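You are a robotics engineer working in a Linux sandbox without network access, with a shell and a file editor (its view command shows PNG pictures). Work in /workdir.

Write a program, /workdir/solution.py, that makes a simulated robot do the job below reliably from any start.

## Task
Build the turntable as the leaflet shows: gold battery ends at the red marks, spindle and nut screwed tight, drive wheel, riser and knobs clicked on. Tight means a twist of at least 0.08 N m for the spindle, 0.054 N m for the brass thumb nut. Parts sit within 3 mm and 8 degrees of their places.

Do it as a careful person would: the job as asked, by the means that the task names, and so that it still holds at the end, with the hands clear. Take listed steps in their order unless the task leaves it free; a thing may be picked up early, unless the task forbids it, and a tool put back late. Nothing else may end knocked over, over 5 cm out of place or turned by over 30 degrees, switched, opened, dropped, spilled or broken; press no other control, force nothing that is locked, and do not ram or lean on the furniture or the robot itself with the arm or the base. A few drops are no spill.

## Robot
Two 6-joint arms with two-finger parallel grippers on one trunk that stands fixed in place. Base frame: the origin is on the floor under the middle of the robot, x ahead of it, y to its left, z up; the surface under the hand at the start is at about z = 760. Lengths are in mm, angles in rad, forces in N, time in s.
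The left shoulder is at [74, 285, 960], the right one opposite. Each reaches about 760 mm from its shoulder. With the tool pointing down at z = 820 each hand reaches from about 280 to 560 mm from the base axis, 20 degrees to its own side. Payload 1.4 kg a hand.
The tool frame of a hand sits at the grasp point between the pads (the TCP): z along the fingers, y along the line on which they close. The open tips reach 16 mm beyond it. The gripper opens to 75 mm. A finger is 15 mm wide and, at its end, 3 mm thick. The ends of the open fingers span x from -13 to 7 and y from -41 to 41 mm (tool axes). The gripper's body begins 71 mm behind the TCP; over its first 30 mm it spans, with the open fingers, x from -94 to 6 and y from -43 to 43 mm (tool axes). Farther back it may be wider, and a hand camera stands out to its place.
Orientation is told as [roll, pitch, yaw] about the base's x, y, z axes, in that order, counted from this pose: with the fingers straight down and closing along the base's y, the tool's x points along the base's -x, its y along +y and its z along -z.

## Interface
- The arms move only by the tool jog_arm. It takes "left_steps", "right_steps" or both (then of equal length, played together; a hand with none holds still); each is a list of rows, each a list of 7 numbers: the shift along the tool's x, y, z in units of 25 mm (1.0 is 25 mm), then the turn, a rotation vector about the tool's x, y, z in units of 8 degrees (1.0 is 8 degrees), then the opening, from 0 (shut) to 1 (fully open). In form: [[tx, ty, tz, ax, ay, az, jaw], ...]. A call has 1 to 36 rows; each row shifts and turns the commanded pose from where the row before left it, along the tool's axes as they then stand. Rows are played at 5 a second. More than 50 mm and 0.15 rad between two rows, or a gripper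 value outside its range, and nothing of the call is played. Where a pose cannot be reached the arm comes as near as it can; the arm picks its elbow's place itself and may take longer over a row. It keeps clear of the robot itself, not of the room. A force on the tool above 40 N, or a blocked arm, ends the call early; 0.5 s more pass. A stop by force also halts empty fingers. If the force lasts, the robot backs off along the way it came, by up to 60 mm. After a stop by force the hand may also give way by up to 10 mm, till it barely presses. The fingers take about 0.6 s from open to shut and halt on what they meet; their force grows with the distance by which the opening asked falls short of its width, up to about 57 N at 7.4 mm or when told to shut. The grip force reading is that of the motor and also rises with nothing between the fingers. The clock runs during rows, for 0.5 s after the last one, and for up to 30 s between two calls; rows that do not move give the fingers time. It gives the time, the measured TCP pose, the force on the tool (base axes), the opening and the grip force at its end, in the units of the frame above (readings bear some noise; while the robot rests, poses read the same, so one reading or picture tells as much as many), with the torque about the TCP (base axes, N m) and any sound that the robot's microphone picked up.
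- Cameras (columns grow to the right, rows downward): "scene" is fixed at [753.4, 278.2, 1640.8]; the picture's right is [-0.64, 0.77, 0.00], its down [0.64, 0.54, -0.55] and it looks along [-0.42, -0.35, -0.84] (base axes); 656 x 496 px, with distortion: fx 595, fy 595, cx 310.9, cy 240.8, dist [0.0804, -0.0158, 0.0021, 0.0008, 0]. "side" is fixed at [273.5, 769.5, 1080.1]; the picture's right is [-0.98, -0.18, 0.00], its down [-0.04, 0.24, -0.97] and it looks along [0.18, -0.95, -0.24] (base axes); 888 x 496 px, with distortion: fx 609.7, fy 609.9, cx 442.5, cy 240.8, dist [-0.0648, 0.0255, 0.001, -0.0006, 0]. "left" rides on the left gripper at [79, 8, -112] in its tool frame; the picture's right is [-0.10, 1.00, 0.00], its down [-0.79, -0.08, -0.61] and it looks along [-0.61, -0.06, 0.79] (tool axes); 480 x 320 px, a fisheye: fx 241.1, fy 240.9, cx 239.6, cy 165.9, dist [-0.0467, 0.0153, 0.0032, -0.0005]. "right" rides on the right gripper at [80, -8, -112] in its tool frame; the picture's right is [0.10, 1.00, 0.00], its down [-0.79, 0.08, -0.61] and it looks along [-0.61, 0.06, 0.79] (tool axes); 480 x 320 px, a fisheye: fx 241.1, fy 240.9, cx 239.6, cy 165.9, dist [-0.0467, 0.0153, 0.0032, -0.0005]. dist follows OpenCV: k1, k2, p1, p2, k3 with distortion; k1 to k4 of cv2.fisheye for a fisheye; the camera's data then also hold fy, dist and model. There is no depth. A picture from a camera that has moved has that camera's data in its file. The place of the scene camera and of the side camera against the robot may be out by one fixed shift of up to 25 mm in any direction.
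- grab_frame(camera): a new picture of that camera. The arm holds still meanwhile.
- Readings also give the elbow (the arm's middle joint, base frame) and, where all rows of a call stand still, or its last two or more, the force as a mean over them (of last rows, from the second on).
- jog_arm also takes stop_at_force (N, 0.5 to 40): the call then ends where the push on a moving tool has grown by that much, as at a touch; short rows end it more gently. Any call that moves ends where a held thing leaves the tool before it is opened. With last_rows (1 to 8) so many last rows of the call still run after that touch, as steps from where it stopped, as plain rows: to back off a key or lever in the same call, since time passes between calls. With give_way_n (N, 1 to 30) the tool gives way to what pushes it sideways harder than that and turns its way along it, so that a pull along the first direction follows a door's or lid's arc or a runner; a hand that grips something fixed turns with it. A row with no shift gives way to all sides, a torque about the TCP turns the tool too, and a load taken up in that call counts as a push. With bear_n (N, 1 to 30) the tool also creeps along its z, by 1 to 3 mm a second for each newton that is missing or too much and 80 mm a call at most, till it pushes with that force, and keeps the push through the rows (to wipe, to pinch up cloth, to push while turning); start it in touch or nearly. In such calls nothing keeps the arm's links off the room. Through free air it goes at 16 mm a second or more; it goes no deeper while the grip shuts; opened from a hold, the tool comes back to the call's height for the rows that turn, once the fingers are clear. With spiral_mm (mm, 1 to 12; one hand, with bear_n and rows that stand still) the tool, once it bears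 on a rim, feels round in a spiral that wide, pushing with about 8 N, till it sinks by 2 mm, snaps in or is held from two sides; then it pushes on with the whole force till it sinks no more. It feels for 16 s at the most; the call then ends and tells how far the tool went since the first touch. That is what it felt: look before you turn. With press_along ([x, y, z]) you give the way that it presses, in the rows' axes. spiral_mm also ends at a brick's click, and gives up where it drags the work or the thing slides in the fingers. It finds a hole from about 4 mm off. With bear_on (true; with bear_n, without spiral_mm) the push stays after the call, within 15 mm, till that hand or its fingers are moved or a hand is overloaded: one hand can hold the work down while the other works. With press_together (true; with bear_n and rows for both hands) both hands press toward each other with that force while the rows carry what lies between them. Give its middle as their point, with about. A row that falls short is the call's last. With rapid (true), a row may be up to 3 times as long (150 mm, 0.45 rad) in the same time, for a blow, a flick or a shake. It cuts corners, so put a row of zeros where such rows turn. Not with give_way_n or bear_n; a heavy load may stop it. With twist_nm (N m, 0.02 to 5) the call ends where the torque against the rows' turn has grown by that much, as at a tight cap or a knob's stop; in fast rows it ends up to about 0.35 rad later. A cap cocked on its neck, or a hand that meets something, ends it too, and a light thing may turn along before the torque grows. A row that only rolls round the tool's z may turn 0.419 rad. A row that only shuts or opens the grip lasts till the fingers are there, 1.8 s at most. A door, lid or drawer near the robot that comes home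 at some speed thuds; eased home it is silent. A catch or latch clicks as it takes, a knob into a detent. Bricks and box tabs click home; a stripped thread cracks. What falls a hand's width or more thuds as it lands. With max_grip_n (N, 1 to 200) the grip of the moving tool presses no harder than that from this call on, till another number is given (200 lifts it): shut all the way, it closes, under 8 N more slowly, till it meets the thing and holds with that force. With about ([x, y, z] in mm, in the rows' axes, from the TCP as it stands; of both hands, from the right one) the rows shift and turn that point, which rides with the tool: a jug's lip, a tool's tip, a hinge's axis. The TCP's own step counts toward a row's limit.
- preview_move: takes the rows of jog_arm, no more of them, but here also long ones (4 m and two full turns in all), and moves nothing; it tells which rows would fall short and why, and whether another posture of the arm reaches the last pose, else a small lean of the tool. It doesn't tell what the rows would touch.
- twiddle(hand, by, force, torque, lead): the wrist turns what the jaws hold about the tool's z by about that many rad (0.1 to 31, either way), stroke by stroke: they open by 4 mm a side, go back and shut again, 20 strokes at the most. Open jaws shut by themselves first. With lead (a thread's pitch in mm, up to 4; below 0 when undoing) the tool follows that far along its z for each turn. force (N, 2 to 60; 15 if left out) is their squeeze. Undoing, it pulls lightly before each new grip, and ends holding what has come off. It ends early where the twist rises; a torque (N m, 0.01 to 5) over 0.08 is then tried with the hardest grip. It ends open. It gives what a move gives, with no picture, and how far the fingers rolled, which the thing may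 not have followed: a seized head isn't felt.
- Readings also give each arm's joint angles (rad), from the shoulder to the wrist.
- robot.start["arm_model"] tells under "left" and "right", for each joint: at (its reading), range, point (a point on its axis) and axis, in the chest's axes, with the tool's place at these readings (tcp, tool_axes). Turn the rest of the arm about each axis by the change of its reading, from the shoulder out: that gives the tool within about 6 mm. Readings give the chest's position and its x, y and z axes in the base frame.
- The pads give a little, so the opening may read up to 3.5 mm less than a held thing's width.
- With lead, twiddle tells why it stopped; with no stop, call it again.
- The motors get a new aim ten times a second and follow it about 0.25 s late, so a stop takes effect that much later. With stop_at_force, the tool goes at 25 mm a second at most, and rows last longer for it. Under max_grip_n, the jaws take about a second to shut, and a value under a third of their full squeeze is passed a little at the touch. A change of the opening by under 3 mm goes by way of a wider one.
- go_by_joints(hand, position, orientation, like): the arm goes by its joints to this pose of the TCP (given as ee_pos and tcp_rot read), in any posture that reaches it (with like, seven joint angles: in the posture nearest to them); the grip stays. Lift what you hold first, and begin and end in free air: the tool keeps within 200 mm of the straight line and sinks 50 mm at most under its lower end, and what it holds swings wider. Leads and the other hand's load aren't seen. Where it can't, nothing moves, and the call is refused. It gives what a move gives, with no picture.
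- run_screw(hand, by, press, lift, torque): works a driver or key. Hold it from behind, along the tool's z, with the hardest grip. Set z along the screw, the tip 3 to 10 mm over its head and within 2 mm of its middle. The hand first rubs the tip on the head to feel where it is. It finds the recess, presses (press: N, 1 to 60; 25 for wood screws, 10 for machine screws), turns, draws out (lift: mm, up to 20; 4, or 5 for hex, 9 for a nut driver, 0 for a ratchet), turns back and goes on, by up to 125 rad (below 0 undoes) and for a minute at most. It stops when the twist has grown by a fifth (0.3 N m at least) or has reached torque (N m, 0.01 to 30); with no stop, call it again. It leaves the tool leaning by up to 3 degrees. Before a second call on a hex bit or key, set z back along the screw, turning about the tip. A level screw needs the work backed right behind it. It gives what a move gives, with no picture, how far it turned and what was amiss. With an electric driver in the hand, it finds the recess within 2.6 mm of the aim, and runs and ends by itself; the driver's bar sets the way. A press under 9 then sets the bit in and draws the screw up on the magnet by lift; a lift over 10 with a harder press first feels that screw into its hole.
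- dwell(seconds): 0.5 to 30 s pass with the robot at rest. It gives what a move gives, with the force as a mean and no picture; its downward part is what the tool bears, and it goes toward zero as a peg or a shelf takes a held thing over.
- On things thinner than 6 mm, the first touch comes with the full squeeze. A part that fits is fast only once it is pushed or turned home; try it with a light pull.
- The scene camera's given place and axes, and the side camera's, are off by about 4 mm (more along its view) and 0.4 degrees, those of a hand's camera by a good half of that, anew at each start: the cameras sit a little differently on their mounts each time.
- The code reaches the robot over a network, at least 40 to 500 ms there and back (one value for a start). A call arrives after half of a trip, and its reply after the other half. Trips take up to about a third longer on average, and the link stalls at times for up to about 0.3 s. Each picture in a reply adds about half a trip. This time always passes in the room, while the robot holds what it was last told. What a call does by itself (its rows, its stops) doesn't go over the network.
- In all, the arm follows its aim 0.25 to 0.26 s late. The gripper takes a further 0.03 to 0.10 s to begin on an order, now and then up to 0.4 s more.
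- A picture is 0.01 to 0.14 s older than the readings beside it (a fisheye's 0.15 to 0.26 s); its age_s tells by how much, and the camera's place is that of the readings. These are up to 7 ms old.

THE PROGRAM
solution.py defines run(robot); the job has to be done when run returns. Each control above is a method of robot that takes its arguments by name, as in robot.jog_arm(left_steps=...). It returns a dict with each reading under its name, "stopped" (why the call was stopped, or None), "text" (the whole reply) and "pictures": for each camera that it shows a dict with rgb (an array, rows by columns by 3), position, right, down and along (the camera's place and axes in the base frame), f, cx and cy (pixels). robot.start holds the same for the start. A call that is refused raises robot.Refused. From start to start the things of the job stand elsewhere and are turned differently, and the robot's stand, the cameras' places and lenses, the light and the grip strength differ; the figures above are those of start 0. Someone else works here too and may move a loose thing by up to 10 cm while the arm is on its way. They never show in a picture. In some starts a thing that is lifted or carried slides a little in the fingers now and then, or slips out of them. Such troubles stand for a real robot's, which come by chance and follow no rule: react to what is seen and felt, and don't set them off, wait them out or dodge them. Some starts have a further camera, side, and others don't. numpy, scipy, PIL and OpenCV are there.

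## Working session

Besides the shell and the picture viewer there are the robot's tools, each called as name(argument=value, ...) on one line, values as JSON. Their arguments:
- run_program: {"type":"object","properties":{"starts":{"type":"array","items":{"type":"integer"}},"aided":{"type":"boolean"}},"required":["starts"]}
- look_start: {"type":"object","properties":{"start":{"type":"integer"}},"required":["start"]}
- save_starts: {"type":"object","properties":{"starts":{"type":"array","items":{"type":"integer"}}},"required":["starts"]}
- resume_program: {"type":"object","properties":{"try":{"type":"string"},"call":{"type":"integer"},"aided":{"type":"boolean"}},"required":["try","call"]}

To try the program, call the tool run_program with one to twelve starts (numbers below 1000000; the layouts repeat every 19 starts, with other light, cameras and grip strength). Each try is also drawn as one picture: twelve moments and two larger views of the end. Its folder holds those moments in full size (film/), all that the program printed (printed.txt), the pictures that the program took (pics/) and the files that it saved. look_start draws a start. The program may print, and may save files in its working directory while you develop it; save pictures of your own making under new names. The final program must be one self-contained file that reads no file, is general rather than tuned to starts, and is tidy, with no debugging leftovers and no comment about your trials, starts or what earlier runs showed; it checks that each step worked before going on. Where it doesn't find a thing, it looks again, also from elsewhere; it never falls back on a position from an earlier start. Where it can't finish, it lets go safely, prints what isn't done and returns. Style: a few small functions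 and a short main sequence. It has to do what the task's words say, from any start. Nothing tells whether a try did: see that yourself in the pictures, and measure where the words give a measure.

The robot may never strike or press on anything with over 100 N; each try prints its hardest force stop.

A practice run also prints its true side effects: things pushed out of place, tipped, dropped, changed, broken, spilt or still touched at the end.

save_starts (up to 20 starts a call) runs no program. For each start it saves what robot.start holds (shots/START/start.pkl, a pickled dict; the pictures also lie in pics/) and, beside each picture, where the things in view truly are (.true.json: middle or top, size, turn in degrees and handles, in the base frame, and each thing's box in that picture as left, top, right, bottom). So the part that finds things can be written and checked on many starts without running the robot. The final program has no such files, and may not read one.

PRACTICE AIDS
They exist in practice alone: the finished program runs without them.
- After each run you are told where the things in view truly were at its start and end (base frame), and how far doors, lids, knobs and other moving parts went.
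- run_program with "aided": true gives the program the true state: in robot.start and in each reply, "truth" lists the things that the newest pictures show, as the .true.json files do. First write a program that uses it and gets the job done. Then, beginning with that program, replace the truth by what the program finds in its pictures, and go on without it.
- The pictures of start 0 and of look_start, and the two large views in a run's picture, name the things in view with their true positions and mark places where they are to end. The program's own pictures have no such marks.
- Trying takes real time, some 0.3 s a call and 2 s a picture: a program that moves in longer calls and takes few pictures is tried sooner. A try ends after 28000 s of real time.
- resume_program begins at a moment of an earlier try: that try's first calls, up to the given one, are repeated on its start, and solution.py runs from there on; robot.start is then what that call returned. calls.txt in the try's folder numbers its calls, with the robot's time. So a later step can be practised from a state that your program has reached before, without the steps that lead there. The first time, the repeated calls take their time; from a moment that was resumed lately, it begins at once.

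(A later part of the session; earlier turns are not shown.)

```bash
cd /workdir && cat src/e_bench.py src/f_plan.py
```

```text
from d_arm import *


# ---------------------------------------------------------------- finding things

SLIDING = doubt((1, 1, 0), (0, 0, 1))
LIKELY, SURE = 0.55, 0.88


def guess_mat(pictures):
    """The mat's rough pose: a green rectangle with the base on its middle."""
    cell, corner = 6, np.array([0, -800, TABLE_TOP + MAT_TOP])
    ground = corner + cell * np.stack([*np.indices((160, 267)), np.zeros((160, 267))], -1)
    votes = 0
    for picture in pictures:
        pixels = picture.pixels(ground)
        votes = votes + (picture.sample(pixels, np.float32(picture.green)) - 0.2) * picture.shows(pixels)
    best = 0, None
    for angle in sorted(range(-40, 41, 4), key=abs):
        x, y = np.moveaxis((np.stack(np.indices((91, 141)), -1) - (45, 70)) * cell @ spin(Z, angle)[:2, :2], -1, 0)
        shape = 2.0 * ((abs(x) < 118) & (abs(y) < 348) & (np.hypot(x - 17, y) > 86)) - ((abs(x) < 150) & (abs(y) < 400))
        _, score, _, (column, row) = cv2.minMaxLoc(cv2.filter2D(votes, -1, shape, borderType=cv2.BORDER_CONSTANT))
        if score > best[0]:
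            best = score, pose(ground[row, column] - MAT_TOP * Z) @ spin(Z, angle)
    expect(best[0] > 0, "the mat is not in sight")
    return best[1]


class Bench:
    """What is known of the table: the arms, the mat, the base and the parts."""

    def __init__(self, arms, mat_frame):
        self.mat, self.base = make_mat(mat_frame), make_base(mat_frame @ pose(16.6 * X))
        self.room, self.stand = make_room(mat_frame), make_stand(None)
        self.arms, self.parts, self.album = arms, make_parts(), []
        for part in self.parts:
            if part.stand is not None:
                part.carrier, part.local = self.mat, part.stand

    def things(self, *but):
        """All whose place is known and that is in no hand."""
        return [thing for thing in (self.mat, self.base, *self.parts)
                if thing.local is not None and thing.carrier not in self.arms and thing not in but]

    def obstacles(self, *but):
        """The things, the room and the robot's stand, which is placed by where the hands truly get to in mid-range."""
        left, right = (arm.tool(backward(pose((340, -100 * arm.sign, -110)) @ DOWN))[:3, 3] for arm in self.arms)
        self.stand.frame = pose((left + right) / 2, Z * np.arctan2(right[0] - left[0], left[1] - right[1])) @ pose((-340, 0, 110))
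        return [self.room, self.stand, *self.things(*but)]

    def screens(self, *but):
        """All that may hide something from a camera."""
        return self.obstacles(*but)[1:]

    def loads(self, arm):
        return [part for part in self.parts if part.carrier is arm]

    def look(self, arm):
        """A picture from the hand's camera, placed by the mat, the base and what they carry; corrects the arm and the base."""
        picture, before = arm.picture()
        kit = [self.mat, self.base, *(part for part in self.things() if part.carrier)]
        best, screens = (0.42, picture.frame, self.base.frame, None), [*self.loads(arm), *self.screens(*kit)]
        for picture.frame, self.base.frame, slid in self.guesses(picture):
            for reaches in ((10, 8, 6), (7, 5, 4)):
                Edges(picture, kit, screens, 5).align({picture: 4 * before, self.base: 9 * slid * SLIDING}, reaches)
            edges = Edges(picture, kit, screens)
            after = edges.align({picture: before, self.base: SLIDING / 4})[picture]
            match = min(edges.share(credit=40), edges.share(self.base, 60) - 0.1) - 0.08 * slid
            if match > best[0]:
                best = match + 0.03, picture.frame, self.base.frame, after
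            if match > 0.6:
                break
        _, picture.frame, self.base.frame, after = best
        if after is None:
            arm.doubt = arm.doubt + arm.FIRST_DOUBT / 100
            raise Mishap("the kit is not where the picture should show it")
        arm.learn(picture.frame, before, after)
        self.album = [*self.album[-2:], picture]
        return picture

    def guesses(self, picture):
        """Where the camera and the base may be, and whether the base slid: as believed, or one moved to match the edges."""
        camera, base = picture.frame, self.base.frame
        yield camera, base, False
        yield camera, base, True
        picture.frame, self.base.frame = camera, base
        slides = base @ np.vstack([shifts_within(104, 104, 0, 4) @ spin(Z, angle) for angle in range(-30, 31, 5)]) @ inverse(base)
        slides = slides[np.argsort(-Edges(picture, [self.base], self.things(), 9).scores(slides, 2.5))]
        turns = camera @ poses(0, np.radians(shifts_within(15, 15, 7, 1)[:, :3, 3] * (1, 1, 2))) @ inverse(camera)
        turns = turns[np.argsort(-Edges(picture, self.things(), spacing=9).scores(turns, 2.5))]
        for turn, slide in zip(turns[:15:3], slides[::3]):
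            yield inverse(turn) @ camera, base, False
            yield camera, slide @ base, True

    def heights(self, points, *but):
        """How high over the table the things rise at these points."""
        eye = apply(self.mat.frame, 1e5 * Z)
        rays = unit(points - eye)
        return np.maximum(1e5 + trace(self.things(*but), eye, rays)[0] * rays[:, 2], 0)

    def grounds(self, part, places):
        """The poses of the ground under the part at these places in the mat's axes; it slopes over the mat's edge."""
        places = places * (1, 1, 0)
        heights = self.heights(apply(self.mat.frame, places), part)[:, None]
        outward = places - np.clip(places, -MAT_HALF, MAT_HALF)
        beyond, radius = np.linalg.norm(outward, axis=1, keepdims=True), part.width / 2
        lean = MAT_TOP / (beyond + radius) * (beyond < radius - 1)
        return self.mat.frame @ poses(places + Z * np.maximum(lean * radius, heights), np.cross(Z, unit(outward)) * lean)

    def place(self, part):
        """Where the part's middle is, in the mat's axes."""
        return apply(inverse(self.mat.frame) @ part.frame, part.middle)

    def misfit(self, part):
        """How far the part is beside its site and over it, and by how many degrees it is turned from it."""
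        site = self.base.frame @ part.site
        offset, cosines = (part.frame - site)[:3, 3], np.diag(inverse(site) @ part.frame)
        cosine = {"board": cosines.min(), "roller": abs(cosines[2])}.get(part.name, cosines[2])
        return np.hypot(*offset[:2]), offset[2], np.degrees(np.arccos(np.clip(cosine, -1, 1)))

    def entered(self, part):
        """Whether the part has found its way into its site, however far."""
        return np.less(self.misfit(part), (4, part.depth - 0.5, 10)).all()

def sight(bench, picture, points):
    """How well a picture shows these points: from 1 for straight down to 0 for not at all."""
    steepness = unit(points - picture.frame[:3, 3])[:, 2] ** 4
    return steepness * picture.shows(picture.pixels(points)) * np.isinf(picture.trace([bench.stand], points)[0])


def evidence(picture, points, known, colours):
    """From -1 to 1, how much more the picture at these points is like one of the colours than like the known ones."""
    seen = picture.sample(picture.pixels(points)[None], picture.tints)[0]
    known, *sought = (np.linalg.norm(seen - tint(colour), axis=1) for colour in (known, *colours))
    return (known - np.min(sought, axis=0)) / (known + np.min(sought, axis=0) + 0.1)


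def hunches(bench, part, pictures):
    """The places, in the mat's axes, where the pictures show most of the part's colours."""
    places = shifts_within(164, 480, 0, 4)[:, :3, 3] + (-28, 0, 18)
    points, votes, sights = apply(bench.mat.frame, places), np.zeros(len(places)), 0.1
    for picture in pictures:
        weights, known = sight(bench, picture, points), picture.trace(bench.screens(part), points)[1]
        votes += weights * evidence(picture, points, known, {solid.colour for solid in part.solids}).clip(0)
        sights += weights
    chart = (votes / sights).reshape(241, -1)
    chart = cv2.GaussianBlur(chart, (0, 0), part.bulk / 7) - cv2.GaussianBlur(chart, (0, 0), part.bulk / 2.5)
    peaks = (chart * (chart == cv2.dilate(chart, np.ones((7, 7))))).ravel()
    return places[np.argsort(-peaks)[:min(6, np.count_nonzero(peaks > max(0.01, peaks.max() / 5)))]]


def best_views(bench, pictures, point):
    """Up to three of the pictures, those that show the ground round a point best."""
    sights = np.array([sight(bench, picture, point + shifts_within(16, 16, 0, 8)[:, :3, 3]) for picture in pictures])
    sights = sights.mean(1) * (sights > 0).mean(1) ** 2
    return [pictures[index] for index in np.argsort(-sights)[:3] if sights[index] > sights.max() / 4]


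def likely_poses(bench, part, picture, place):
    """The resting poses near a place in which the part's edges match the picture best, the upright one first."""
    found, reach = [], 10 + 0.4 * part.size
    grounds = bench.grounds(part, place + shifts_within(reach, reach, 0, 1.5)[:, :3, 3])
    for attitude in part.attitudes(15):
        ghost = Thing(part.name, part.solids, grounds[len(grounds) // 2] @ attitude)
        scores = Edges(picture, [ghost], [bench.mat, bench.base], 3).scores(grounds @ attitude @ inverse(ghost.frame), 1.2)
        found.append((scores.max(), grounds[scores.argmax()] @ attitude))
    return [frame for _, frame in found[:1] + sorted(found[1:], key=lambda each: -each[0])[:3]]


def confirm(bench, part, frame, views, freedom, credit=0):
    """Fit the part from this pose to some pictures; gives how well its edges and colours then match, and its pose.

    With credit, a part that is mostly hidden passes."""
    ghost, screens = Thing(part.name, part.solids, frame), bench.screens(part)
    for reaches in ((4, 3), (2,)):
        left, match = freedom, 0
        for picture in map(copy.copy, views):
            edges = Edges(picture, [ghost], screens, 1)
            left = edges.align({ghost: left, picture: doubt(0.4, 0) * (len(views) > 1)}, reaches)[ghost]
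            points = apply(ghost.frame, part.middle) + shifts_within(15, 15, 0, 1)[:, :3, 3] * part.size / 10
            (depth, colours), (behind, known) = picture.trace([ghost], points), picture.trace(screens, points)
            weights = picture.shows(picture.pixels(points)) * (depth < behind) * (1 - colours[:, 3] ** 4)
            match += edges.share(credit=credit) + evidence(picture, points, known, [colours]) @ weights / (weights.sum() + 10)
    return match / (len(views) + 0.1), ghost.frame


def search(bench, part, pictures, least=LIKELY):
    """Look for a part all over some pictures, on its stand and in its site; tells whether it was found."""
    part.carrier = part.local = None
    berths = [raised(bench.base.frame @ part.site, height) for height in (0, 4, 8)]
    berths += [] if part.stand is None else [bench.mat.frame @ part.stand]
    tries = [(frame, best_views(bench, pictures, frame[:3, 3]), 0.1) for frame in berths]
    for place in hunches(bench, part, pictures):
        views = best_views(bench, pictures, apply(bench.mat.frame, place))
        unlikely = max(np.linalg.norm(place - np.clip(place, -MAT_HALF, MAT_HALF)) - 80, 0) / 150
        for frame in likely_poses(bench, part, views[0], place) if views else []:
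            tries.append((frame, views, 0.1 * (frame[2, 2] > 0.9) - unlikely))

    def rated(tries, freedom, handicap):
        fits = [(*confirm(bench, part, frame, views, freedom), views, bonus) for frame, views, bonus in tries]
        return sorted(((match + bonus - handicap, (frame, views, bonus)) for match, frame, views, bonus in fits),
                      key=lambda each: -each[0])

    resting = rated(tries, 9 * SLIDING, 0)
    askew = rated([each for _, each in resting[:3]], doubt(3, 8), 0.2)
    match, (frame, _, _) = max(resting + askew, key=lambda each: each[0])
    if match > least + 0.1:
        part.frame = frame
    return part.local is not None


def spot(bench, picture, part, reach):
    """Find just where a part rests that should be within reach of its believed place; tells whether it is there."""
    around = pose(apply(part.frame, part.middle))
    angles = range(-20, 21, 5) if reach > 3 and (part.name == "board" or abs(part.frame[2, 2]) < 0.9) else [0]
    slides = around @ np.vstack([shifts_within(reach, reach, 0, 1.2) @ spin(Z, angle) for angle in angles]) @ inverse(around)
    slide = slides[Edges(picture, [part], bench.screens(part)).scores(slides, 1.2).argmax()]
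    match, frame = max((confirm(bench, part, start, [picture], SLIDING, 12) for start in (part.frame, slide @ part.frame)),
                       key=lambda each: each[0] - np.linalg.norm(twist_between(each[1], part.frame)) / 100)
    if match > LIKELY:
        part.frame = frame
    return match > LIKELY


def spot_in_hand(bench, picture, part):
    """Find whether a held part has slid down between the pads or turned about them; tells whether it is still there."""
    tool, believed = part.carrier.frame, part.frame
    ways = np.array([np.r_[Z, 0, 0, 0], np.r_[np.cross(tool[:3, 1], believed[:3, 3] - apply(tool, PAD)), tool[:3, 1]] / 20])
    slips = np.array([raised(tool @ pose(PAD) @ spin(Y, angle) @ pose(-PAD) @ inverse(tool), rise)
                      for angle in range(-30, 31, 3) for rise in range(-12, 7)])
    slip = slips[Edges(picture, [part], bench.things()).scores(slips, 1.2).argmax()]
    kept, _ = confirm(bench, part, believed, [picture], doubt(0.1, 0.1), 12)
    match, frame = confirm(bench, part, slip @ believed, [picture], ways.T @ ways, 12)
    if match > kept + 0.15:
        part.frame = frame
    return max(match, kept) > 0.6 * LIKELY
from e_bench import *


# ---------------------------------------------------------------- planning

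HOVER, MARGIN, EASY = 28, 12, 9


def effort(arm, tools, lift=0):
    """How awkward the arm finds these tool poses and the same ones lifted; infinite where it cannot take them."""
    tilt = np.degrees(np.arccos(-tools[..., 2, 2].clip(-1, 1)))
    cost, down = np.full(tilt.shape, np.inf, np.float32), tilt < 62
    cost[down] = 1 + (tilt[down] / 25) ** 2 + 0.8 * arm.strain(tools[down]) + 0.2 * arm.strain(raised(tools[down], lift))
    return cost


def crowding(tool, gap, obstacles):
    """The cost of the hand's nearness to other things; infinite where it would meet them."""
    fingers = clearance(make_hand(gap), tool, obstacles, 5)
    body = clearance(make_hand(gap, True), tool, obstacles, 18) - 5
    return 2 / (fingers + 0.2) + 8 / body - 1 if min(fingers, body) > 0 else np.inf


def hindrance(bench, arm, tool, gap, obstacles):
    """The same with the robot's stand where the arm itself takes it to be, and more where it hides the fingers' work."""
    eye = (raised(tool, HOVER) @ arm.mount)[:3, 3]
    hidden = np.isfinite(trace([bench.stand], eye, unit(tool[None, :3, 3] - eye))[0][0])
    return crowding(tool, gap, obstacles) + crowding(forward(arm.solve(tool)), gap, [arm.stand]) / 4 + 6 * hidden


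def cheapest_route(bench, part, stops):
    """The cheapest way to take a part from the first stop to the second, set down at others between where that helps.

    Gives the cost, and for the first leg the arm, the stop where it ends and the holds at both of its ends."""
    lifts = [HOVER, HOVER + part.depth] + [HOVER] * len(stops)
    costs = np.array([np.vstack([effort(arm, stop @ part.holds, lift) for arm in bench.arms]) for stop, lift in zip(stops, lifts)])
    if part.joint == "screw":
        costs[1] += 60 / (costs[1] < EASY).sum(1, keepdims=True).clip(1)
    checked, obstacles, grips = set(), bench.obstacles(part), len(part.holds)
    graph = np.zeros((len(stops) + 2 * grips,) * 2)
    while True:
        graph[:len(stops), len(stops):] = costs.min(2)
        total, after = dijkstra(graph, False, 1, True)
        if np.isinf(total[0]):
            return np.inf, None, None, None, None
        stop, visits = 0, []
        while stop != 1:
            grip, ends = after[stop] - len(stops), (stop, after[after[stop]])
            visits += [(end, grip, costs[end, grip].argmin()) for end in ends]
            stop = ends[1]
        holds = [part.holds[grip % grips, turn] for _, grip, turn in visits]
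        if checked.issuperset(visits):
            return total[0], bench.arms[visits[0][1] // grips], visits[1][0], *holds[:2]
        for visit, hold in zip(visits, holds):
            if visit not in checked:
                gap = part.width + (MARGIN // 2 if visit[0] == 1 else MARGIN)
                costs[visit] += hindrance(bench, bench.arms[visit[1] // grips], stops[visit[0]] @ hold, gap, obstacles)
        checked.update(visits)


def free_places(bench, part, near):
    """Points on the mat where there is room to set the part down, the nearest first."""
    places = apply(bench.mat.frame, shifts_within(90, 300, 0, 30)[:, :3, 3] + MAT_TOP * Z)
    room = Thing("room", [Tube(part.size + 12, 2, 50, GREY)])
    return (place for place in sorted(places, key=lambda place: np.linalg.norm(place - near))
            if clearance(room, pose(place), bench.things(part), 1) > 0)


def plan_leg(bench, part):
    """The arm that takes the part next, its hold on it, the thing that the part goes to and its pose on that."""
    stops = [part.frame, bench.base.frame @ part.site]
    cost, arm, end, hold, last_hold = cheapest_route(bench, part, stops)
    if cost > 20 and part.name != "board" and not bench.entered(part):
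        places = list(itertools.islice(free_places(bench, part, bench.base.frame[:3, 3]), 24))
        for attitude in part.attitudes(45):
            if abs(attitude[2, 2] - part.site[2, 2]) < 0.1 or (abs(attitude[2, 2]) < 0.2 and part.frame[2, 2] < 0.5):
                stops += [pose(place) @ attitude for place in places]
        cost, arm, end, hold, last_hold = cheapest_route(bench, part, stops)
    expect(np.isfinite(cost), "no hand can take it to its place")
    target = bench.base if end == 1 else bench.mat
    return arm, hold, target, inverse(target.frame) @ stops[end] @ last_hold @ inverse(hold)


def room_at(bench, arm, tool, obstacles, enough):
    """How near the hand and its load come to anything with the tool at this pose."""
    gap = round(max(arm.gap, arm.opening))
    for thing in (make_hand(gap), make_hand(gap, True), *bench.loads(arm)):
        enough = clearance(thing, tool @ thing.local, obstacles, enough)
    return enough


def over(bench, tool):
    """The tool's pose raised till the fingertips are above all that stands near them."""
    top = TABLE_TOP + bench.heights(tool[:3, 3] + shifts_within(32, 32, 0, 4)[:, :3, 3]).max()
    return raised(tool, max(HOVER, top + TIP + 10 - tool[2, 3]))


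def travel(bench, arm, frame):
    """Take the tool to a pose on the flattest arch that keeps the hand and its load clear."""
    obstacles, joints, ways = bench.obstacles(), arm.solve(frame), []
    count = max(strides(arm.frame, frame, 22), int(abs(joints - arm.joints).max() / 0.12) + 1)
    direct = np.array([arm.tool(each) for each in np.linspace(arm.joints, joints, count + 1)])
    arch = np.minimum(1, 0.4 + np.minimum(np.arange(count + 1), np.arange(count, -1, -1)) / 5)
    for up, ahead in ((0, 0), (20, 0), (45, 0), (45, -50), (45, 50), (90, 0), (90, 80), (150, 0)):
        path = np.clip(arm.solve(poses(np.outer(arch, (ahead, 0, up)), 0 * direct[:, 0, :3]) @ direct), LOWEST, HIGHEST)
        room = 12
        for each in path[1:-1]:
            room = room_at(bench, arm, arm.tool(each), obstacles, room)
        ways.append((room, [*path, joints] if up else path[1:]))
        if room == 12:
            break
    arm.follow(np.array(max(ways, key=lambda way: way[0])[1]))


def make_way(bench, arm=None):
    """Send every other arm home."""
    for other in bench.arms:
        if other is not arm and abs(other.joints - other.home).max() > 0.1:
            travel(bench, other, other.tool(other.home))


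def peer(bench, point, distance, arms):
    """Take a picture of a point with the arm that sees it most easily, from above and from elsewhere than the last ones."""
    aims = np.array([spin(Z, yaw) @ spin(Y, 180 - tilt) for yaw in range(-120, 121, 15) for tilt in range(-30, 41, 10)])
    tools, obstacles, choices = pose(point) @ aims @ pose((-35, 0, -distance)), bench.obstacles(), []
    for arm in arms:
        eyes = (tools @ arm.mount)[:, :3, 3]
        costs = effort(arm, tools) + 20 * (1 - unit(eyes - point)[:, 2]) + abs(arm.solve(tools) - arm.joints).max(1)
        costs += sum(4 * np.exp(-((eyes - seen.frame[:3, 3]) ** 2).sum(1) / 80 ** 2) for seen in bench.album)
        choices += [(cost, arm, tool) for cost, tool in zip(costs, tools) if np.isfinite(cost)]
    for _, arm, tool in sorted(choices, key=lambda choice: choice[0]):
        if crowding(raised(tool, -8), OPEN, obstacles) < 0.1:
            make_way(bench, arm)
            arm.opening = OPEN
            travel(bench, arm, tool)
            return bench.look(arm)
    raise Mishap("no camera can be taken there")


def views(bench, places, distance=120, arms=None):
    """Pictures of these places, given in the mat's axes, as far as they can be had."""
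    pictures = []
    for place in places:
        with contextlib.suppress(Mishap):
            pictures.append(peer(bench, apply(bench.mat.frame, place), distance, arms or bench.arms))
    return pictures
```

```bash
cd /workdir && cat src/g_work.py
```

```text
from f_plan import *


# ---------------------------------------------------------------- handling

GRIP, PUSHES = 25, {"loose": 4, "screw": 4, "snug": 8, "click": 15}
PITCH, TWIST, HELD_BACK = 1.25, 0.12, np.radians(1.3)


def close_on(arm, part):
    arm.shut(GRIP)
    expect(abs(arm.gap - part.width + 1.3) < 2.7, "the fingers missed it")


def grasp(bench, arm, part, hold):
    """Take hold of the part, and see how it then sits between the fingers."""
    arm.opening, arm.heard = part.width + MARGIN, ""
    travel(bench, arm, over(bench, part.frame @ hold))
    expect(spot(bench, bench.look(arm), part, 12), "it is not where it was seen")
    arm.glide(raised(over(bench, part.frame @ hold), -6), raised(part.frame @ hold, 1))
    arm.settle(part.frame @ hold, PAD, 1.0, 0.9)
    close_on(arm, part)
    spot(bench, bench.look(arm), part, 6)
    part.ride_on(arm)
    slip, axis = twist_between(inverse(hold), part.local), hold[2, :3]
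    part.local = nudged(inverse(hold), np.r_[slip[:3] * (1, 0, 1), slip[4] * Y + axis * (axis @ slip[3:])])


def lift(bench, arm, part):
    arm.burden = part.weight
    arm.glide(over(bench, arm.frame))


def check_hold(bench, arm, part):
    picture = bench.look(arm)
    expect(arm.gap > part.width / 2 and spot_in_hand(bench, picture, part), "it has slipped")
    return picture


def approach(arm, part, frame):
    """Bring the held part to 4 mm over a pose, from where the shoulder alone lowers it onto that."""
    tool, foot = frame @ inverse(part.local), part.local[:3, 3]
    joints = arm.solve(tool)
    joints[1] += 4 / arm.levers(foot)[2, 1]
    arm.glide(arm.tool(joints))
    arm.settle(arm.tool(joints), foot, 1.5, 2)


def dip(arm, part, mouth):
    """Lower the held part through the mouth of its site; gives where it gets to from there."""
    tool, foot = mouth @ inverse(part.local), part.local[:3, 3]
    arm.settle(tool, foot, np.inf, 0.45)
    entered = arm.joints - np.eye(6)[1] * ((part.frame - mouth)[2, 3] + 1.5) / arm.levers(foot)[2, 1]
    onward = arm.line(tool, raised(tool, -3.5), 2) - arm.solve(tool)
    arm.follow(np.vstack([np.linspace(arm.joints, entered, 4)[1:], entered + onward]))
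    return (part.frame - mouth)[:3, 3]


def sink(bench, arm, part):
    """Lower the held part straight into its site as far as it goes freely; gives the height that is left."""
    left, aim = bench.misfit(part)[1], np.inf
    while 0 < aim and 1 < left < aim + 4:
        aim = max(left - 14, -2)
        arm.glide(raised(arm.frame, aim - left), stride=4)
        left = bench.misfit(part)[1]
    return left


def insert(bench, arm, part, seat):
    """Take the held part into its site. Where it meets the rim, try where the way in is then most likely."""
    travel(bench, arm, raised(bench.base.frame @ seat @ inverse(part.local), part.depth + 16))
    check_hold(bench, arm, part)
    offsets, drift = shifts_within(4, 4, 0, 0.25)[:, :3, 3], 0
    chances = np.exp(-((offsets ** 2).sum(1) + (offsets @ arm.frame[:3, 1]) ** 2) / 5)
    for attempt in range(14):
        approach(arm, part, raised(bench.base.frame @ seat, part.depth))
        check_hold(bench, arm, part)
        aim = offsets[chances.argmax()] - drift
        reached = dip(arm, part, pose(aim + part.depth * Z) @ bench.base.frame @ seat)
        note("DIP", part, attempt, aim[:2], reached + aim)
        if reached[2] < -2 and (part.joint == "screw" or sink(bench, arm, part) < part.depth - 3.5):
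            return
        chances *= 1 - 0.7 * np.exp(-((offsets - aim - reached)[:, :2] ** 2).sum(1) / 2)
        drift = 0.6 * drift + 0.4 * reached.clip(-3, 3) * (1, 1, 0)
        arm.glide(raised(arm.frame, part.depth + 4 - bench.misfit(part)[1]))
    raise Mishap("it does not go in")


def push_home(bench, arm, part):
    """Push the held part till it clicks or is at its height."""
    for force in np.array([1, 1.5, 2]) * PUSHES[part.joint]:
        sink(bench, arm, part)
        arm.press(force)
        note("PRESSED", np.array(bench.misfit(part)))
        if "snap" in arm.heard or (part.joint != "click" and bench.misfit(part)[1] < 1.5):
            return
    expect(bench.misfit(part)[1] < (1 if part.joint == "click" else 2.5), "it does not go home")


def swing(bench, arm, part, tool):
    """The first and last turn about the part's axis, in degrees and clockwise, that the tool can go through."""
    obstacles, angles = bench.obstacles(part), [0, -10]
    for step in (10, -10) * 19:
        angle = max(angles) + step if step > 0 else min(angles) + step
        if len(angles) < 21 and effort(arm, tool(angle)) < EASY + effort(arm, tool(0)):
            angles += [angle] * int(crowding(tool(angle), part.width + MARGIN, obstacles) < 2)
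    return max(angles), min(angles)


def screw(bench, arm, part):
    """Turn the held part clockwise, stroke by stroke, till it has twice held the wrist back with more than its twist."""
    arm.press(PUSHES["screw"])
    hold = pose(part.site[:3, 3], Z * turn_of(part.frame)[2]) @ inverse(part.local)
    height, angle, tight = np.clip(bench.misfit(part)[1], 0, 8), 0, 0

    def tool(angle):
        return pose(bench.base.frame[:3, 3] + max(height, 0) * Z) @ spin(Z, angle) @ hold

    def arc(start, end):
        return arm.solve(np.array([tool(each) for each in np.linspace(start, end, 2 + int(abs(end - start) / 7.3))[1:]]))

    first, last = swing(bench, arm, part, tool)
    note("swing", first, last, height)
    for _ in range(80):
        arm.follow(np.vstack([arc(angle, angle - step) for step in (0, 0.5, 3, 6, 8, 8.5)]), 8)
        tight = tight + 1 if (arm.joints - arm.aim)[5] > HELD_BACK else 0
        note("PROBE", height, np.degrees(arm.aim - arm.joints), arm.gap, arm.reply[arm.side + "_finger_force"], arm.reply[arm.side + "_wrist_torque"][2])
        expect("crack" not in arm.heard and height > -3, "its thread does not take")
        if tight == 2:
            return
        if not tight:
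            with contextlib.suppress(Mishap):
                arm.follow(arc(angle - 8.5, last), 4, twist_nm=TWIST)
        reached = np.degrees(turn_of(arm.frame @ inverse(tool((angle + last) / 2)))[2]) + (angle + last) / 2
        note("STROKE", reached, (arm.frame - tool(reached))[:3, 3], np.degrees(arm.aim - arm.joints))
        height, angle = height - (angle - reached) / 360 * PITCH, first
        arm.open(part.width + MARGIN + 4)
        arm.follow(arc(reached, first))
        part.carrier, part.local = bench.base, raised(part.site, max(height, 0))
        bench.look(arm)
        arm.settle(tool(first), PAD, 1.5, 1.5)
        close_on(arm, part)
    raise Mishap("it does not get tight")


def looks_bare(picture, part, place):
    """Whether the picture shows nothing but the mat round a place, as far as the held part lets it."""
    points = place + shifts_within(10, 10, 0, 1)[:, :3, 3] * (part.size + 8) / 14
    shown = picture.shows(picture.pixels(points)) & np.isinf(picture.trace([part], points)[0])
    return (shown & (evidence(picture, points, GREEN, (SLATE, WHITE, BLACK)) > 0)).sum() < 0.25 * shown.sum() + 5


def set_down(bench, arm, part, frame):
    """Lower the held part onto the mat, turned as in `frame`, at the nearest place that proves bare."""
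    foot = np.r_[apply(frame, part.middle)[:2], apply(frame, part.points)[:, 2].min()]
    for place in itertools.islice(free_places(bench, part, foot), 30):
        tool = pose(place - foot) @ frame @ inverse(part.local)
        if np.isfinite(effort(arm, tool) + crowding(raised(tool, 2), part.width + MARGIN, bench.obstacles())):
            travel(bench, arm, raised(tool, 30))
            if looks_bare(check_hold(bench, arm, part), part, place):
                arm.glide(pose(place - foot - 1.5 * Z) @ frame @ inverse(part.local), stride=4)
                return release(bench, arm, part, None, pose(place - foot) @ frame)
    raise Mishap("there is no room to set it down")


def release(bench, arm, part, carrier, local):
    arm.open(part.width + MARGIN / 2)
    part.carrier, part.local = carrier, local
    arm.glide(over(bench, arm.frame))


def seated(bench, picture, part):
    """Whether the picture shows the part in its site."""
    part.local = part.site
    found = spot(bench, picture, part, 2.5) and np.less(bench.misfit(part), (2.8, 1, 7)).all()
    part.local = part.site
    return found


def carry(bench, part):
    """Take the part to its site and fasten it, or to a place from where that can be done."""
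    arm, hold, target, seat = plan_leg(bench, part)
    entered = bench.entered(part)
    make_way(bench, arm)
    try:
        grasp(bench, arm, part, hold)
        if not entered:
            lift(bench, arm, part)
            if target is bench.mat:
                return set_down(bench, arm, part, target.frame @ seat)
            insert(bench, arm, part, seat)
            if part.joint == "screw" and arm.frame[2, 2] > -0.7:
                return release(bench, arm, part, None, raised(bench.base.frame @ seat, 8))
        (screw if part.joint == "screw" else push_home)(bench, arm, part)
        release(bench, arm, part, bench.base, part.site)
        expect(seated(bench, bench.look(arm), part), "it does not sit in its site")
    except Mishap:
        arm.failures.append(arm.joints)
        let_go(bench, arm, part)
        raise


def let_go(bench, arm, part):
    """After a mishap, put down what the hand still carries and back off."""
    with contextlib.suppress(Mishap):
        if part.carrier is arm and arm.gap > 1 and not bench.entered(part):
            return set_down(bench, arm, part, part.frame)
    part.ride_on(None)
    if not arm.opening:
        arm.open(max(arm.gap, part.width) + MARGIN / 2)
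    arm.glide(over(bench, arm.frame))


# ---------------------------------------------------------------- the job

HALF_SURVEY = np.array([(-130, 80, 15), (10, 160, 15), (-130, 240, 15), (10, 320, 15), (-90, 400, 15)])
SURVEY = [(10, 0, 15), *HALF_SURVEY, *HALF_SURVEY * (1, -1, 1)]
AROUND = np.array([(70, 70, 0), (-70, 70, 0), (-70, -70, 0), (70, -70, 0)])


def find_kit(robot):
    """Find the mat roughly with all cameras, then exactly with each hand's."""
    arms = [Arm(robot, side) for side in ("left", "right")]
    pictures = [Picture(data) for data in robot.start["pictures"].values()]
    for turn in (0, 0.5, 0.9):
        for arm in arms:
            arm.jump(arm.home - turn * arm.sign * np.eye(6)[0])
        pictures += [Picture(robot.grab_frame(camera=name)["pictures"][name]) for name in robot.start["pictures"]]
        with contextlib.suppress(Mishap):
            bench = Bench(arms, guess_mat(pictures))
            if any([views(bench, [(-20, 40 * arm.sign, 15)], arms=[arm]) for arm in arms[::-1]]):
                return bench
    raise Mishap("the kit cannot be found")


def take_stock(bench):
    """Find the loose parts, the large ones first."""
    pictures = views(bench, SURVEY)
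    for part in sorted(bench.parts, key=lambda part: -part.width):
        if part.local is None:
            search(bench, part, pictures)


def find(bench, part):
    """Look for a part where it was last known, round there and then everywhere, and make sure of it from nearby."""
    rounds, pictures = [SURVEY], []
    if part.local is not None:
        last = bench.place(part) * (1, 1, 0) + 20 * Z
        rounds = [[last] * 2, last + AROUND, SURVEY]
    for places in rounds:
        pictures += views(bench, places)
        if search(bench, part, pictures, LIKELY if places is SURVEY else SURE):
            closer = views(bench, [bench.place(part)] * 2, 75)
            if search(bench, part, closer or pictures):
                return
            pictures += closer
    raise Mishap("it cannot be found")


def fit(bench, part):
    """Get a part into its site, finding it anew after each mishap."""
    trouble = None
    for arm in bench.arms:
        arm.failures = []
    for _ in range(12):
        try:
            if trouble or part.local is None:
                find(bench, part)
            trouble = carry(bench, part)
        except Mishap as mishap:
            expect(part.local is not None or not trouble or str(trouble) != str(mishap), f"the {part.name}: {mishap}")
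            trouble = mishap
        if part.carrier is bench.base:
            return
    raise Mishap(f"the {part.name}: {trouble}")


def assemble(bench, parts):
    """Fit these parts in turn, look them over from two sides, and fit anew what is not seen in its site."""
    for _ in range(3):
        for part in parts:
            if part.carrier is not bench.base:
                fit(bench, part)
        pictures = views(bench, [apply(inverse(bench.mat.frame) @ bench.base.frame, (-30, 0, 50))] * 2, 90)
        amiss = [part for part in parts if pictures and not any(seated(bench, picture, part) for picture in pictures)]
        if not amiss:
            return
        for part in amiss:
            part.ride_on(None)
    raise Mishap(f"the {amiss[0].name} does not stay in its site")


def run(robot):
    bench = None
    try:
        bench = find_kit(robot)
        take_stock(bench)
        assemble(bench, bench.parts[:11])
        assemble(bench, bench.parts[11:])
        print("The turntable is built.")
    except (Mishap, robot.Refused) as mishap:
        left = [part.name for part in bench.parts if part.carrier is not bench.base] if bench else ["everything"]
        print(f"Stopped at {mishap}. Not fitted: {', '.join(left)}.")
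    if bench:
        with contextlib.suppress(Mishap, robot.Refused):
            make_way(bench)


def note(*what):
    pass
```

```bash
cd /workdir && cat dev/harness.py dev/ed.py dev/n.sh dev/ov.py; ls dev runs
```

```text
"""dev only: logging hooks, state snapshots"""
import os
for k in('OMP_NUM_THREADS','OPENBLAS_NUM_THREADS'): os.environ[k]='1'
from dv import *
import logwrap,traceback
import g_work,f_plan,e_bench,d_arm
from g_work import *
cv2.setNumThreads(1)
class Over(BaseException): pass
class H: limit=2600; finds=0; maxfinds=7; robot=None; bench=None; out=None; states=None
def say(*a):
    t=' '.join(x.name if isinstance(x,Thing) else '%.2f'%x if isinstance(x,(float,np.floating)) else np.array2string(x,precision=1,suppress_small=True,separator=',').replace(' ','') if isinstance(x,np.ndarray) else str(x) for x in a)
    print('#%d'%getattr(H.robot,'n',0),t,file=H.out,flush=True)
g_work.note=say
ARM=('error','doubt','aim','seen_at','opening','mount','told_mount','mount_twists','joints','gap')
def dump(B):
    car=[None,B.mat,B.base,*B.arms]
    return dict(arms=[{k:getattr(a,k) for k in ARM} for a in B.arms],
      things=[(t.local,car.index(t.carrier),getattr(t,'attitude',None)) for t in(B.mat,B.base,B.room,*B.parts)])
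def restore(B,S):
    car=[None,B.mat,B.base,*B.arms]
    for a,d in zip(B.arms,S['arms']): a.__dict__.update(pickle.loads(pickle.dumps(d)))
    for t,(l,c,at) in zip((B.mat,B.base,B.room,*B.parts),S['things']): t.local,t.carrier,t.attitude=l,car[c],at
def snap(tag,part=None):
    if H.states: pickle.dump((H.robot.n,tag,part and H.bench.parts.index(part),dump(H.bench)),H.states); H.states.flush()
def states(run):
    out=[]
    with open(rundir(run)+'/states.pkl','rb') as f:
        while True:
            try: out.append(pickle.load(f))
            except EOFError: return out
def rundir(run): return run if os.path.isdir(run) else glob.glob('/workdir/runs/*'+run)[0]
def deg(t): return t*[1,1,1,57.3,57.3,57.3]
class Log(logwrap.Log):
    def __getattr__(s,name):
        fn=getattr(s._r,name)
        def call(**k):
            if s.__dict__.get('t',0)>H.limit or H.finds>H.maxfinds: raise Over
            s.n+=1; r=fn(**k); s.t=r.get('t',getattr(s,'t',0)) if 't' in r else s.__dict__.get('t',0)
            slim=dict(r)
            if 'pictures' in r: slim['pictures']={c:{**p,'rgb':cv2.imencode('.png',np.asarray(p['rgb']))[1]} for c,p in r['pictures'].items()}
            pickle.dump((name,k,slim),s.f); s.f.flush()
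            if r.get('truth'): s.truth=r['truth']
            ex={a:b for a,b in r.items() if a not in logwrap.STD}
            if ex: say('  !',*(('%s: %s'%x).replace('; the commanded pose is now the measured one','').replace(', approached as far as the arm can','') for x in ex.items()))
            return r
        return call
def unpack(r): return {**r,'pictures':{c:{**p,'rgb':cv2.imdecode(p['rgb'],1)} for c,p in r['pictures'].items()}}
def hook(owner,name,after=None,before=None):
    fn=getattr(owner,name)
    def w(*a,**k):
        x=before(*a) if before else None
        try: r=fn(*a,**k)
        except Mishap as m:
            if not hasattr(m,'said'): m.said=1; say('  MISHAP in',name,m)
            raise
        if after: after(x,r,*a)
        return r
    setattr(owner,name,w)
    for m in(g_work,f_plan,e_bench,sys.modules[__name__]):
        if getattr(m,name,None) is fn: setattr(m,name,w)
def _init(x,r,B,*a): H.bench=B
hook(Bench,'__init__',_init)
def _al(x,r,e,*a): H.edges=e
hook(Edges,'align',_al)
def _base(B): F=inverse(B.mat.frame)@B.base.frame; return np.r_[F[:2,3]-(16.6,0),np.degrees(turn_of(F)[2])]
hook(Bench,'look',lambda x,r,B,a:say('  look',a.side[0],H.edges.share(),len(H.edges.owner),deg(twist_between(x[1],a.frame)),'base',_base(B)),lambda B,a:(snap('look'+a.side[0]),a.frame))
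def _conf(x,r,*a): H.conf.append(r)
H.conf=[]
hook(e_bench,'confirm',_conf)
def _pre(tag):
    def f(B,p,t,*a): snap(tag,t); H.conf=[]; return t.frame
    return f
hook(e_bench,'spot',lambda x,r,B,p,t,re:say('  spot' if r else '  NOSPOT',t,*[c[0] for c in H.conf],len(H.edges.owner),deg(twist_between(x,t.frame))[[0,1,5]]),_pre('spot'))
hook(e_bench,'spot_in_hand',lambda x,r,B,p,t:say('  inhand' if np.allclose(x,t.frame,atol=1e-3) else '  SLID',*[c[0] for c in H.conf],len(H.edges.owner),deg(twist_between(x,H.conf[-1][1])),t.carrier.gap),_pre('inhand'))
def _srch(x,r,B,t,P,*_):
    m=sorted([c[0] for c in H.conf])[::-1]; c=[c[0] for c in H.conf if r and np.allclose(c[1],t.frame,atol=1e-3)]
    say('SEARCH',t,len(P),*((c[0],B.place(t),'tilt %.0f'%np.degrees(np.arccos(t.frame[2,2].clip(-1,1))),'ENTERED'*int(B.entered(t))) if r else ('NONE',*m[:1])),'cpu %.1f'%(time.process_time()-x))
hook(e_bench,'search',_srch,lambda B,t,P,*_:(snap('search',t),H.conf.clear(),time.process_time())[2])
hook(g_work,'looks_bare',lambda x,r,*a:r or say('  NOT BARE'))
hook(Arm,'settle',lambda x,r,a,f,p,*_:say('  settle',H.robot.n-x,apply(a.frame,p)-apply(f,p)),lambda *a:H.robot.n)
hook(Arm,'shut',lambda x,r,a,f:say('  shut',a.gap,a.reply[a.side+'_finger_force'],deg(twist_between(x,a.frame))),lambda a,f:a.frame)
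hook(Arm,'press',lambda x,r,a,f:say('  press',f,deg(twist_between(x,a.frame))),lambda a,f:a.frame)
hook(f_plan,'plan_leg',lambda x,r,B,p:say('PLAN',p,B.parts.index(p),r[0].side,ang(p.frame@r[1]),r[2],ang(r[2].frame@r[3]@r[1]),'t=%.0f'%H.robot.t),lambda B,p:snap('plan',p))
def _find(B,t): H.finds+=1; snap('find',t); say('FIND',t,'t=%.0f'%H.robot.t)
hook(g_work,'find',None,_find)
for n in('carry','fit','assemble','let_go','grasp','insert','screw','push_home','set_down','peer','find_kit'): hook(g_work,n)
def go(robot,fn=None):
    robot=begin(robot)
    try: (fn or g_work.run)(robot)
    except Over: print('dev limit')
    except Exception: traceback.print_exc(file=sys.stdout)
    say('END t=%.0f cpu %.0f'%(robot.t,time.process_time())); print('finds',H.finds,'cpu %.0f'%time.process_time())
def mk(robot,M=np.eye(4)): return Bench([Arm(robot,s) for s in('left','right')],M)
def begin(robot):
    H.robot=Log(robot); H.robot.t=0; H.out=open('notes.txt','w'); H.states=open('states.pkl','wb'); return H.robot
def track(run,nd=12):
    """per call: (n, name, side, aim, joints, reply, kwargs)"""
    L=load(rundir(run)); out=[]
    class R: start=L[0][2]
    A={s:Arm(R,s) for s in('left','right')}; cmd={s:forward(a.joints) for s,a in A.items()}
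    for n,(name,k,r) in enumerate(L):
        if name=='go_by_joints':
            s=k['hand']; cmd[s]=pose(k['position']-A[s].shoulder,Rotation.from_euler('xyz',k['orientation']).as_matrix())@DOWN; A[s].note(r); q=A[s].joints
        elif name=='jog_arm':
            s='left' if 'left_steps' in k else 'right'
            for row in np.round(k[s+"_steps"],nd): cmd[s]=cmd[s]@pose(np.array(row[:3])*25,np.radians(row[3:6])*8)
            A[s].note(r); q=A[s].joints
        elif name=='grab_frame' and k['camera'] in A:
            s=k['camera']; q=backward(pose(-A[s].shoulder)@Picture(unpack(r)['pictures'][s]).told@inverse(A[s].told_mount))
        else: out.append((n,name,None,None,None,r,k)); continue
        out.append((n,name,s,backward(cmd[s]),q,r,k))
    return out
def show(run,a,b):
    T=track(run)
    for i in range(a,b+1):
        n,name,s,aim,q,r,k=T[i]
        if s: print(n,name[:4],'%.2f'%r.get('t',0),'aim-q',np.degrees(aim-q),'dq',np.degrees(q-T[i-1][4]),np.round(r.get(s+'_mean force',r.get(s+'_wrist_force',0)),1),r.get(s+'_wrist_torque',''))
class Replay:
    def __init__(s,run):
        s.L=load(rundir(run)); s.S=states(run); s.start=s.L[0][2]; s.n=0; H.robot=s; H.out=sys.stdout; s.B=mk(s)
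    def grab_frame(s,camera): return unpack(s.L[s.n][2])
    def at(s,n):
        """redo the look of call n; returns arm, picture"""
        st=[x for x in s.S if x[0]==n-1 and x[1].startswith('look')][-1]; restore(s.B,st[3]); s.n=n; a=s.B.arms[st[1][-1]=='r']
        try: return a,s.B.look(a)
        except Mishap: restore(s.B,st[3]); return a,a.picture()[0]
    def after(s,n): return [(x[1],s.B.parts[x[2]]) for x in s.S if x[0]==n and x[1] in('spot','inhand')]
def tag(im,t): im=np.ascontiguousarray(im); cv2.putText(im,str(t),(4,16),0,.55,(255,255,0),1); return im
def rectify(p,F,u,v,ur,vr,o=(0,0,0),sc=12,gain=1.6):
    """view of the plane o+a*u+b*v of frame F with a 5 mm grid"""
    a,b=np.meshgrid(np.arange(*ur,1/sc),np.arange(vr[1],vr[0],-1/sc))
    im=(p.sample(p.pixels(apply(F,np.add(o,a[...,None]*u+b[...,None]*v))),p.rgb)*gain).clip(0,255).astype(np.uint8)
    for x in range(-100,100,5):
        for y in range(-100,100,5): cv2.circle(im,(round((x-ur[0])*sc),round((vr[1]-y)*sc)),2 if x==0 or y==0 else 1,(255,0,0) if x==0 or y==0 else (255,255,255),-1)
    return im

def first(run):
    with open(rundir(run)+'/log.pkl','rb') as f: return pickle.load(f)[2]
def resume(robot,run,n):
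    """bench as it was after call n of an earlier run"""
    robot=begin(robot); now=robot.start; robot.start=first(run); robot.n=n; B=mk(robot)
    restore(B,[x for x in states(run) if x[0]==n][-1][3]); H.M=truemat(shot(int(run.split('start')[1])%19)[1])
    for a in B.arms:
        if a.side+'_joint angles' in now: a.reply=now
    robot.f=open('log.pkl','wb'); pickle.dump(('start',{},robot.start),robot.f)
    for i in range(n): pickle.dump(('skip',{},{}),robot.f)
    return robot,B
def album(run):
    """bench with all looks of a run redone"""
    R=Replay(run); H.out=open(os.devnull,'w'); P=[R.at(x[0]+1)[1] for x in R.S if x[1].startswith('look')]; H.out=sys.stdout
    return R.B,P,shot(int(run.split('start')[1])%19)[1]
def resurvey(run,quiet=True):
    """redo the looks of a survey run with the present code"""
    R=Replay(run); B=R.B; S=[x for x in R.S if x[1].startswith('look')]; M=S[0][3]['things'][0][0]; B.__init__(mk(R).arms,M); P=[]; info=[]
    if quiet: H.out=open(os.devnull,'w')
    for n,k,_,st in S:
        i=k[-1]=='r'; a=B.arms[i]; R.n=n+1
        for key in('aim','joints','gap','opening'): setattr(a,key,st['arms'][i][key])
        t=time.time()
        try: P.append(B.look(a)); e=Edges(P[-1],B.things()); e.align({P[-1]:0*SLIDING},(2,)); info.append('%s%.0f/%.0f'%(k[-1],100*e.share(B.mat,60),100*e.share(B.base,60))+'*'*(time.time()-t>.8)+('(%.1f)'%abs(_base(B)).max() if abs(_base(B)).max()>1 else ''))
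        except Mishap: info.append('FAIL')
    H.out=sys.stdout
    return B,P,shot(int(run.split('start')[1])%19)[1],info
class Cases:
    def __init__(s,f='/tmp/cases.pkl'):
        s.C=pickle.load(open(f,'rb')); s.start=first(s.C[0][0]); s.B=mk(s); H.out=open(os.devnull,'w'); H.robot=s
    def get(s,c):
        restore(s.B,c[2]); p=Picture(list(unpack(c[3])['pictures'].values())[0]); p.frame=c[4]; p.blind=np.unpackbits(c[5]).reshape(320,480); return p,s.B.parts[c[6]]
def sv(s,IDX=(0,1,2,3,8,9,10)):
    st,P,T=pickle.load(open('/tmp/sv%d.pkl'%s,'rb')); L=load(rundir('016_start%d'%s)); D=[list(unpack(r)['pictures'].values())[0] for a,k,r in L if a=='grab_frame']
    class R: start=L[0][2]
    B=mk(R); restore(B,st); B.obstacles(); Q=[Picture(D[i]) for i in IDX]
    for q,i in zip(Q,IDX): q.frame,q.blind=P[i].frame,P[i].blind
    return B,Q,T
def mosaic(B,P):
    y,x=np.meshgrid(np.arange(-480,481),np.arange(-215,151)); pts=apply(B.mat.frame,np.stack([x,y,0*x+14],-1))
    W=np.array([sight(B,p,pts.reshape(-1,3)).reshape(x.shape) for p in P]); I=np.array([p.sample(p.pixels(pts)) for p in P])
    return (np.take_along_axis(I,W.argmax(0)[None,...,None],0)[0]*(W.max(0)>.02)[...,None]).clip(0,255).astype(np.uint8)
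"""tiny edit helpers"""
import glob
def _f(k): return glob.glob('/workdir/src/%s_*.py'%k)[0] if len(k)==1 else '/workdir/'+k
def rep(k,old,new):
    s=open(_f(k)).read(); assert s.count(old)==1,(k,s.count(old),old); open(_f(k),'w').write(s.replace(old,new))
def fn(k,name,new):
    """replace a whole def/class by name"""
    import ast
    s=open(_f(k)).read(); N=[n for n in ast.walk(ast.parse(s)) if isinstance(n,(ast.FunctionDef,ast.ClassDef)) and n.name==name]; assert len(N)==1,(name,len(N))
    L=s.split('\n'); n=N[0]; a=min([n.lineno]+[d.lineno for d in n.decorator_list])-1; b=n.end_lineno
    if not new.strip():
        while b<len(L) and not L[b].strip(): b+=1
    L[a:b]=new.strip('\n').split('\n') if new.strip() else []; open(_f(k),'w').write('\n'.join(L))
#!/bin/bash
# n.sh run from to [exclude regex]
awk -F'[# ]' -v a=${2:-0} -v b=${3:-99999} '$2>=a && $2<=b' /workdir/runs/*$1/notes.txt | grep -v "${4:-settle}" | cut -c1-${W:-170}
"""ov.py run scale half cols n... : overlays (half=0: whole picture)"""
from harness import *
sc,half,cols=map(int,sys.argv[2:5]); ims=[]; R=Replay(sys.argv[1])
for n in sys.argv[5:]:
    if 'start' in n: R=Replay(n); continue
    raw=n.endswith('r'); n=int(n.rstrip('r')); a,p=R.at(n); B=R.B; c=apply(a.frame,PAD)
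    for k,t in R.after(n):
        try: spot(B,p,t,6) if k=='spot' else spot_in_hand(B,p,t)
        except Mishap: pass
        if t.local is not None: c=apply(t.frame,t.points.mean(0))
    u=np.clip(p.pixels(c).round().astype(int),half,(480-half,320-half))
    ims.append(tag(overlay(p,B.things()[:1] if raw else B.things()+B.loads(a),sc,(u[0]-half,u[1]-half,u[0]+half,u[1]+half) if half else None,B.things()),n))
sheet(ims,cols)
dev:
P.pkl
__pycache__
ba.py
cam.py
cv.py
dv.py
ed.py
harness.py
kin.py
kin0.py
logwrap.py
mkbench.py
model0.py
n.sh
ov.py
shares.py
simple.py
sv.py
t1.py
t10.py
t11.py
t12.py
t13.py
t14.py
t15.py
t16.py
t17.py
t18.py
t19.py
t2.py
t20.py
t21.py
t22.py
t23.py
t3.py
t30.py
t31.py
t32.py
t4.py
t40.py
t41.py
t42.py
t43.py
t44.py
t45.py
t46.py
t47.py
t48.py
t49.py
t5.py
t50.py
t51.py
t52.py
t53.py
t54.py
t55.py
t56.py
t57.py
t58.py
t6.py
t7.py
t8.py
t9.py
views12.pkl

runs:
002_start0
003_start0
004_start0
005_start12
006_start12
006_start2
007_start0
007_start5
007_start9
008_start0
008_start12
009_start0
009_start12
009_start2
010_start0
011_start0
012_start0
012_start12
012_start2
013_start0
014_start0
015_start12
016_start1
016_start12
016_start13
016_start14
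016_start16
016_start17
016_start3
016_start5
016_start7
016_start8
017_start19
017_start26
017_start35
```

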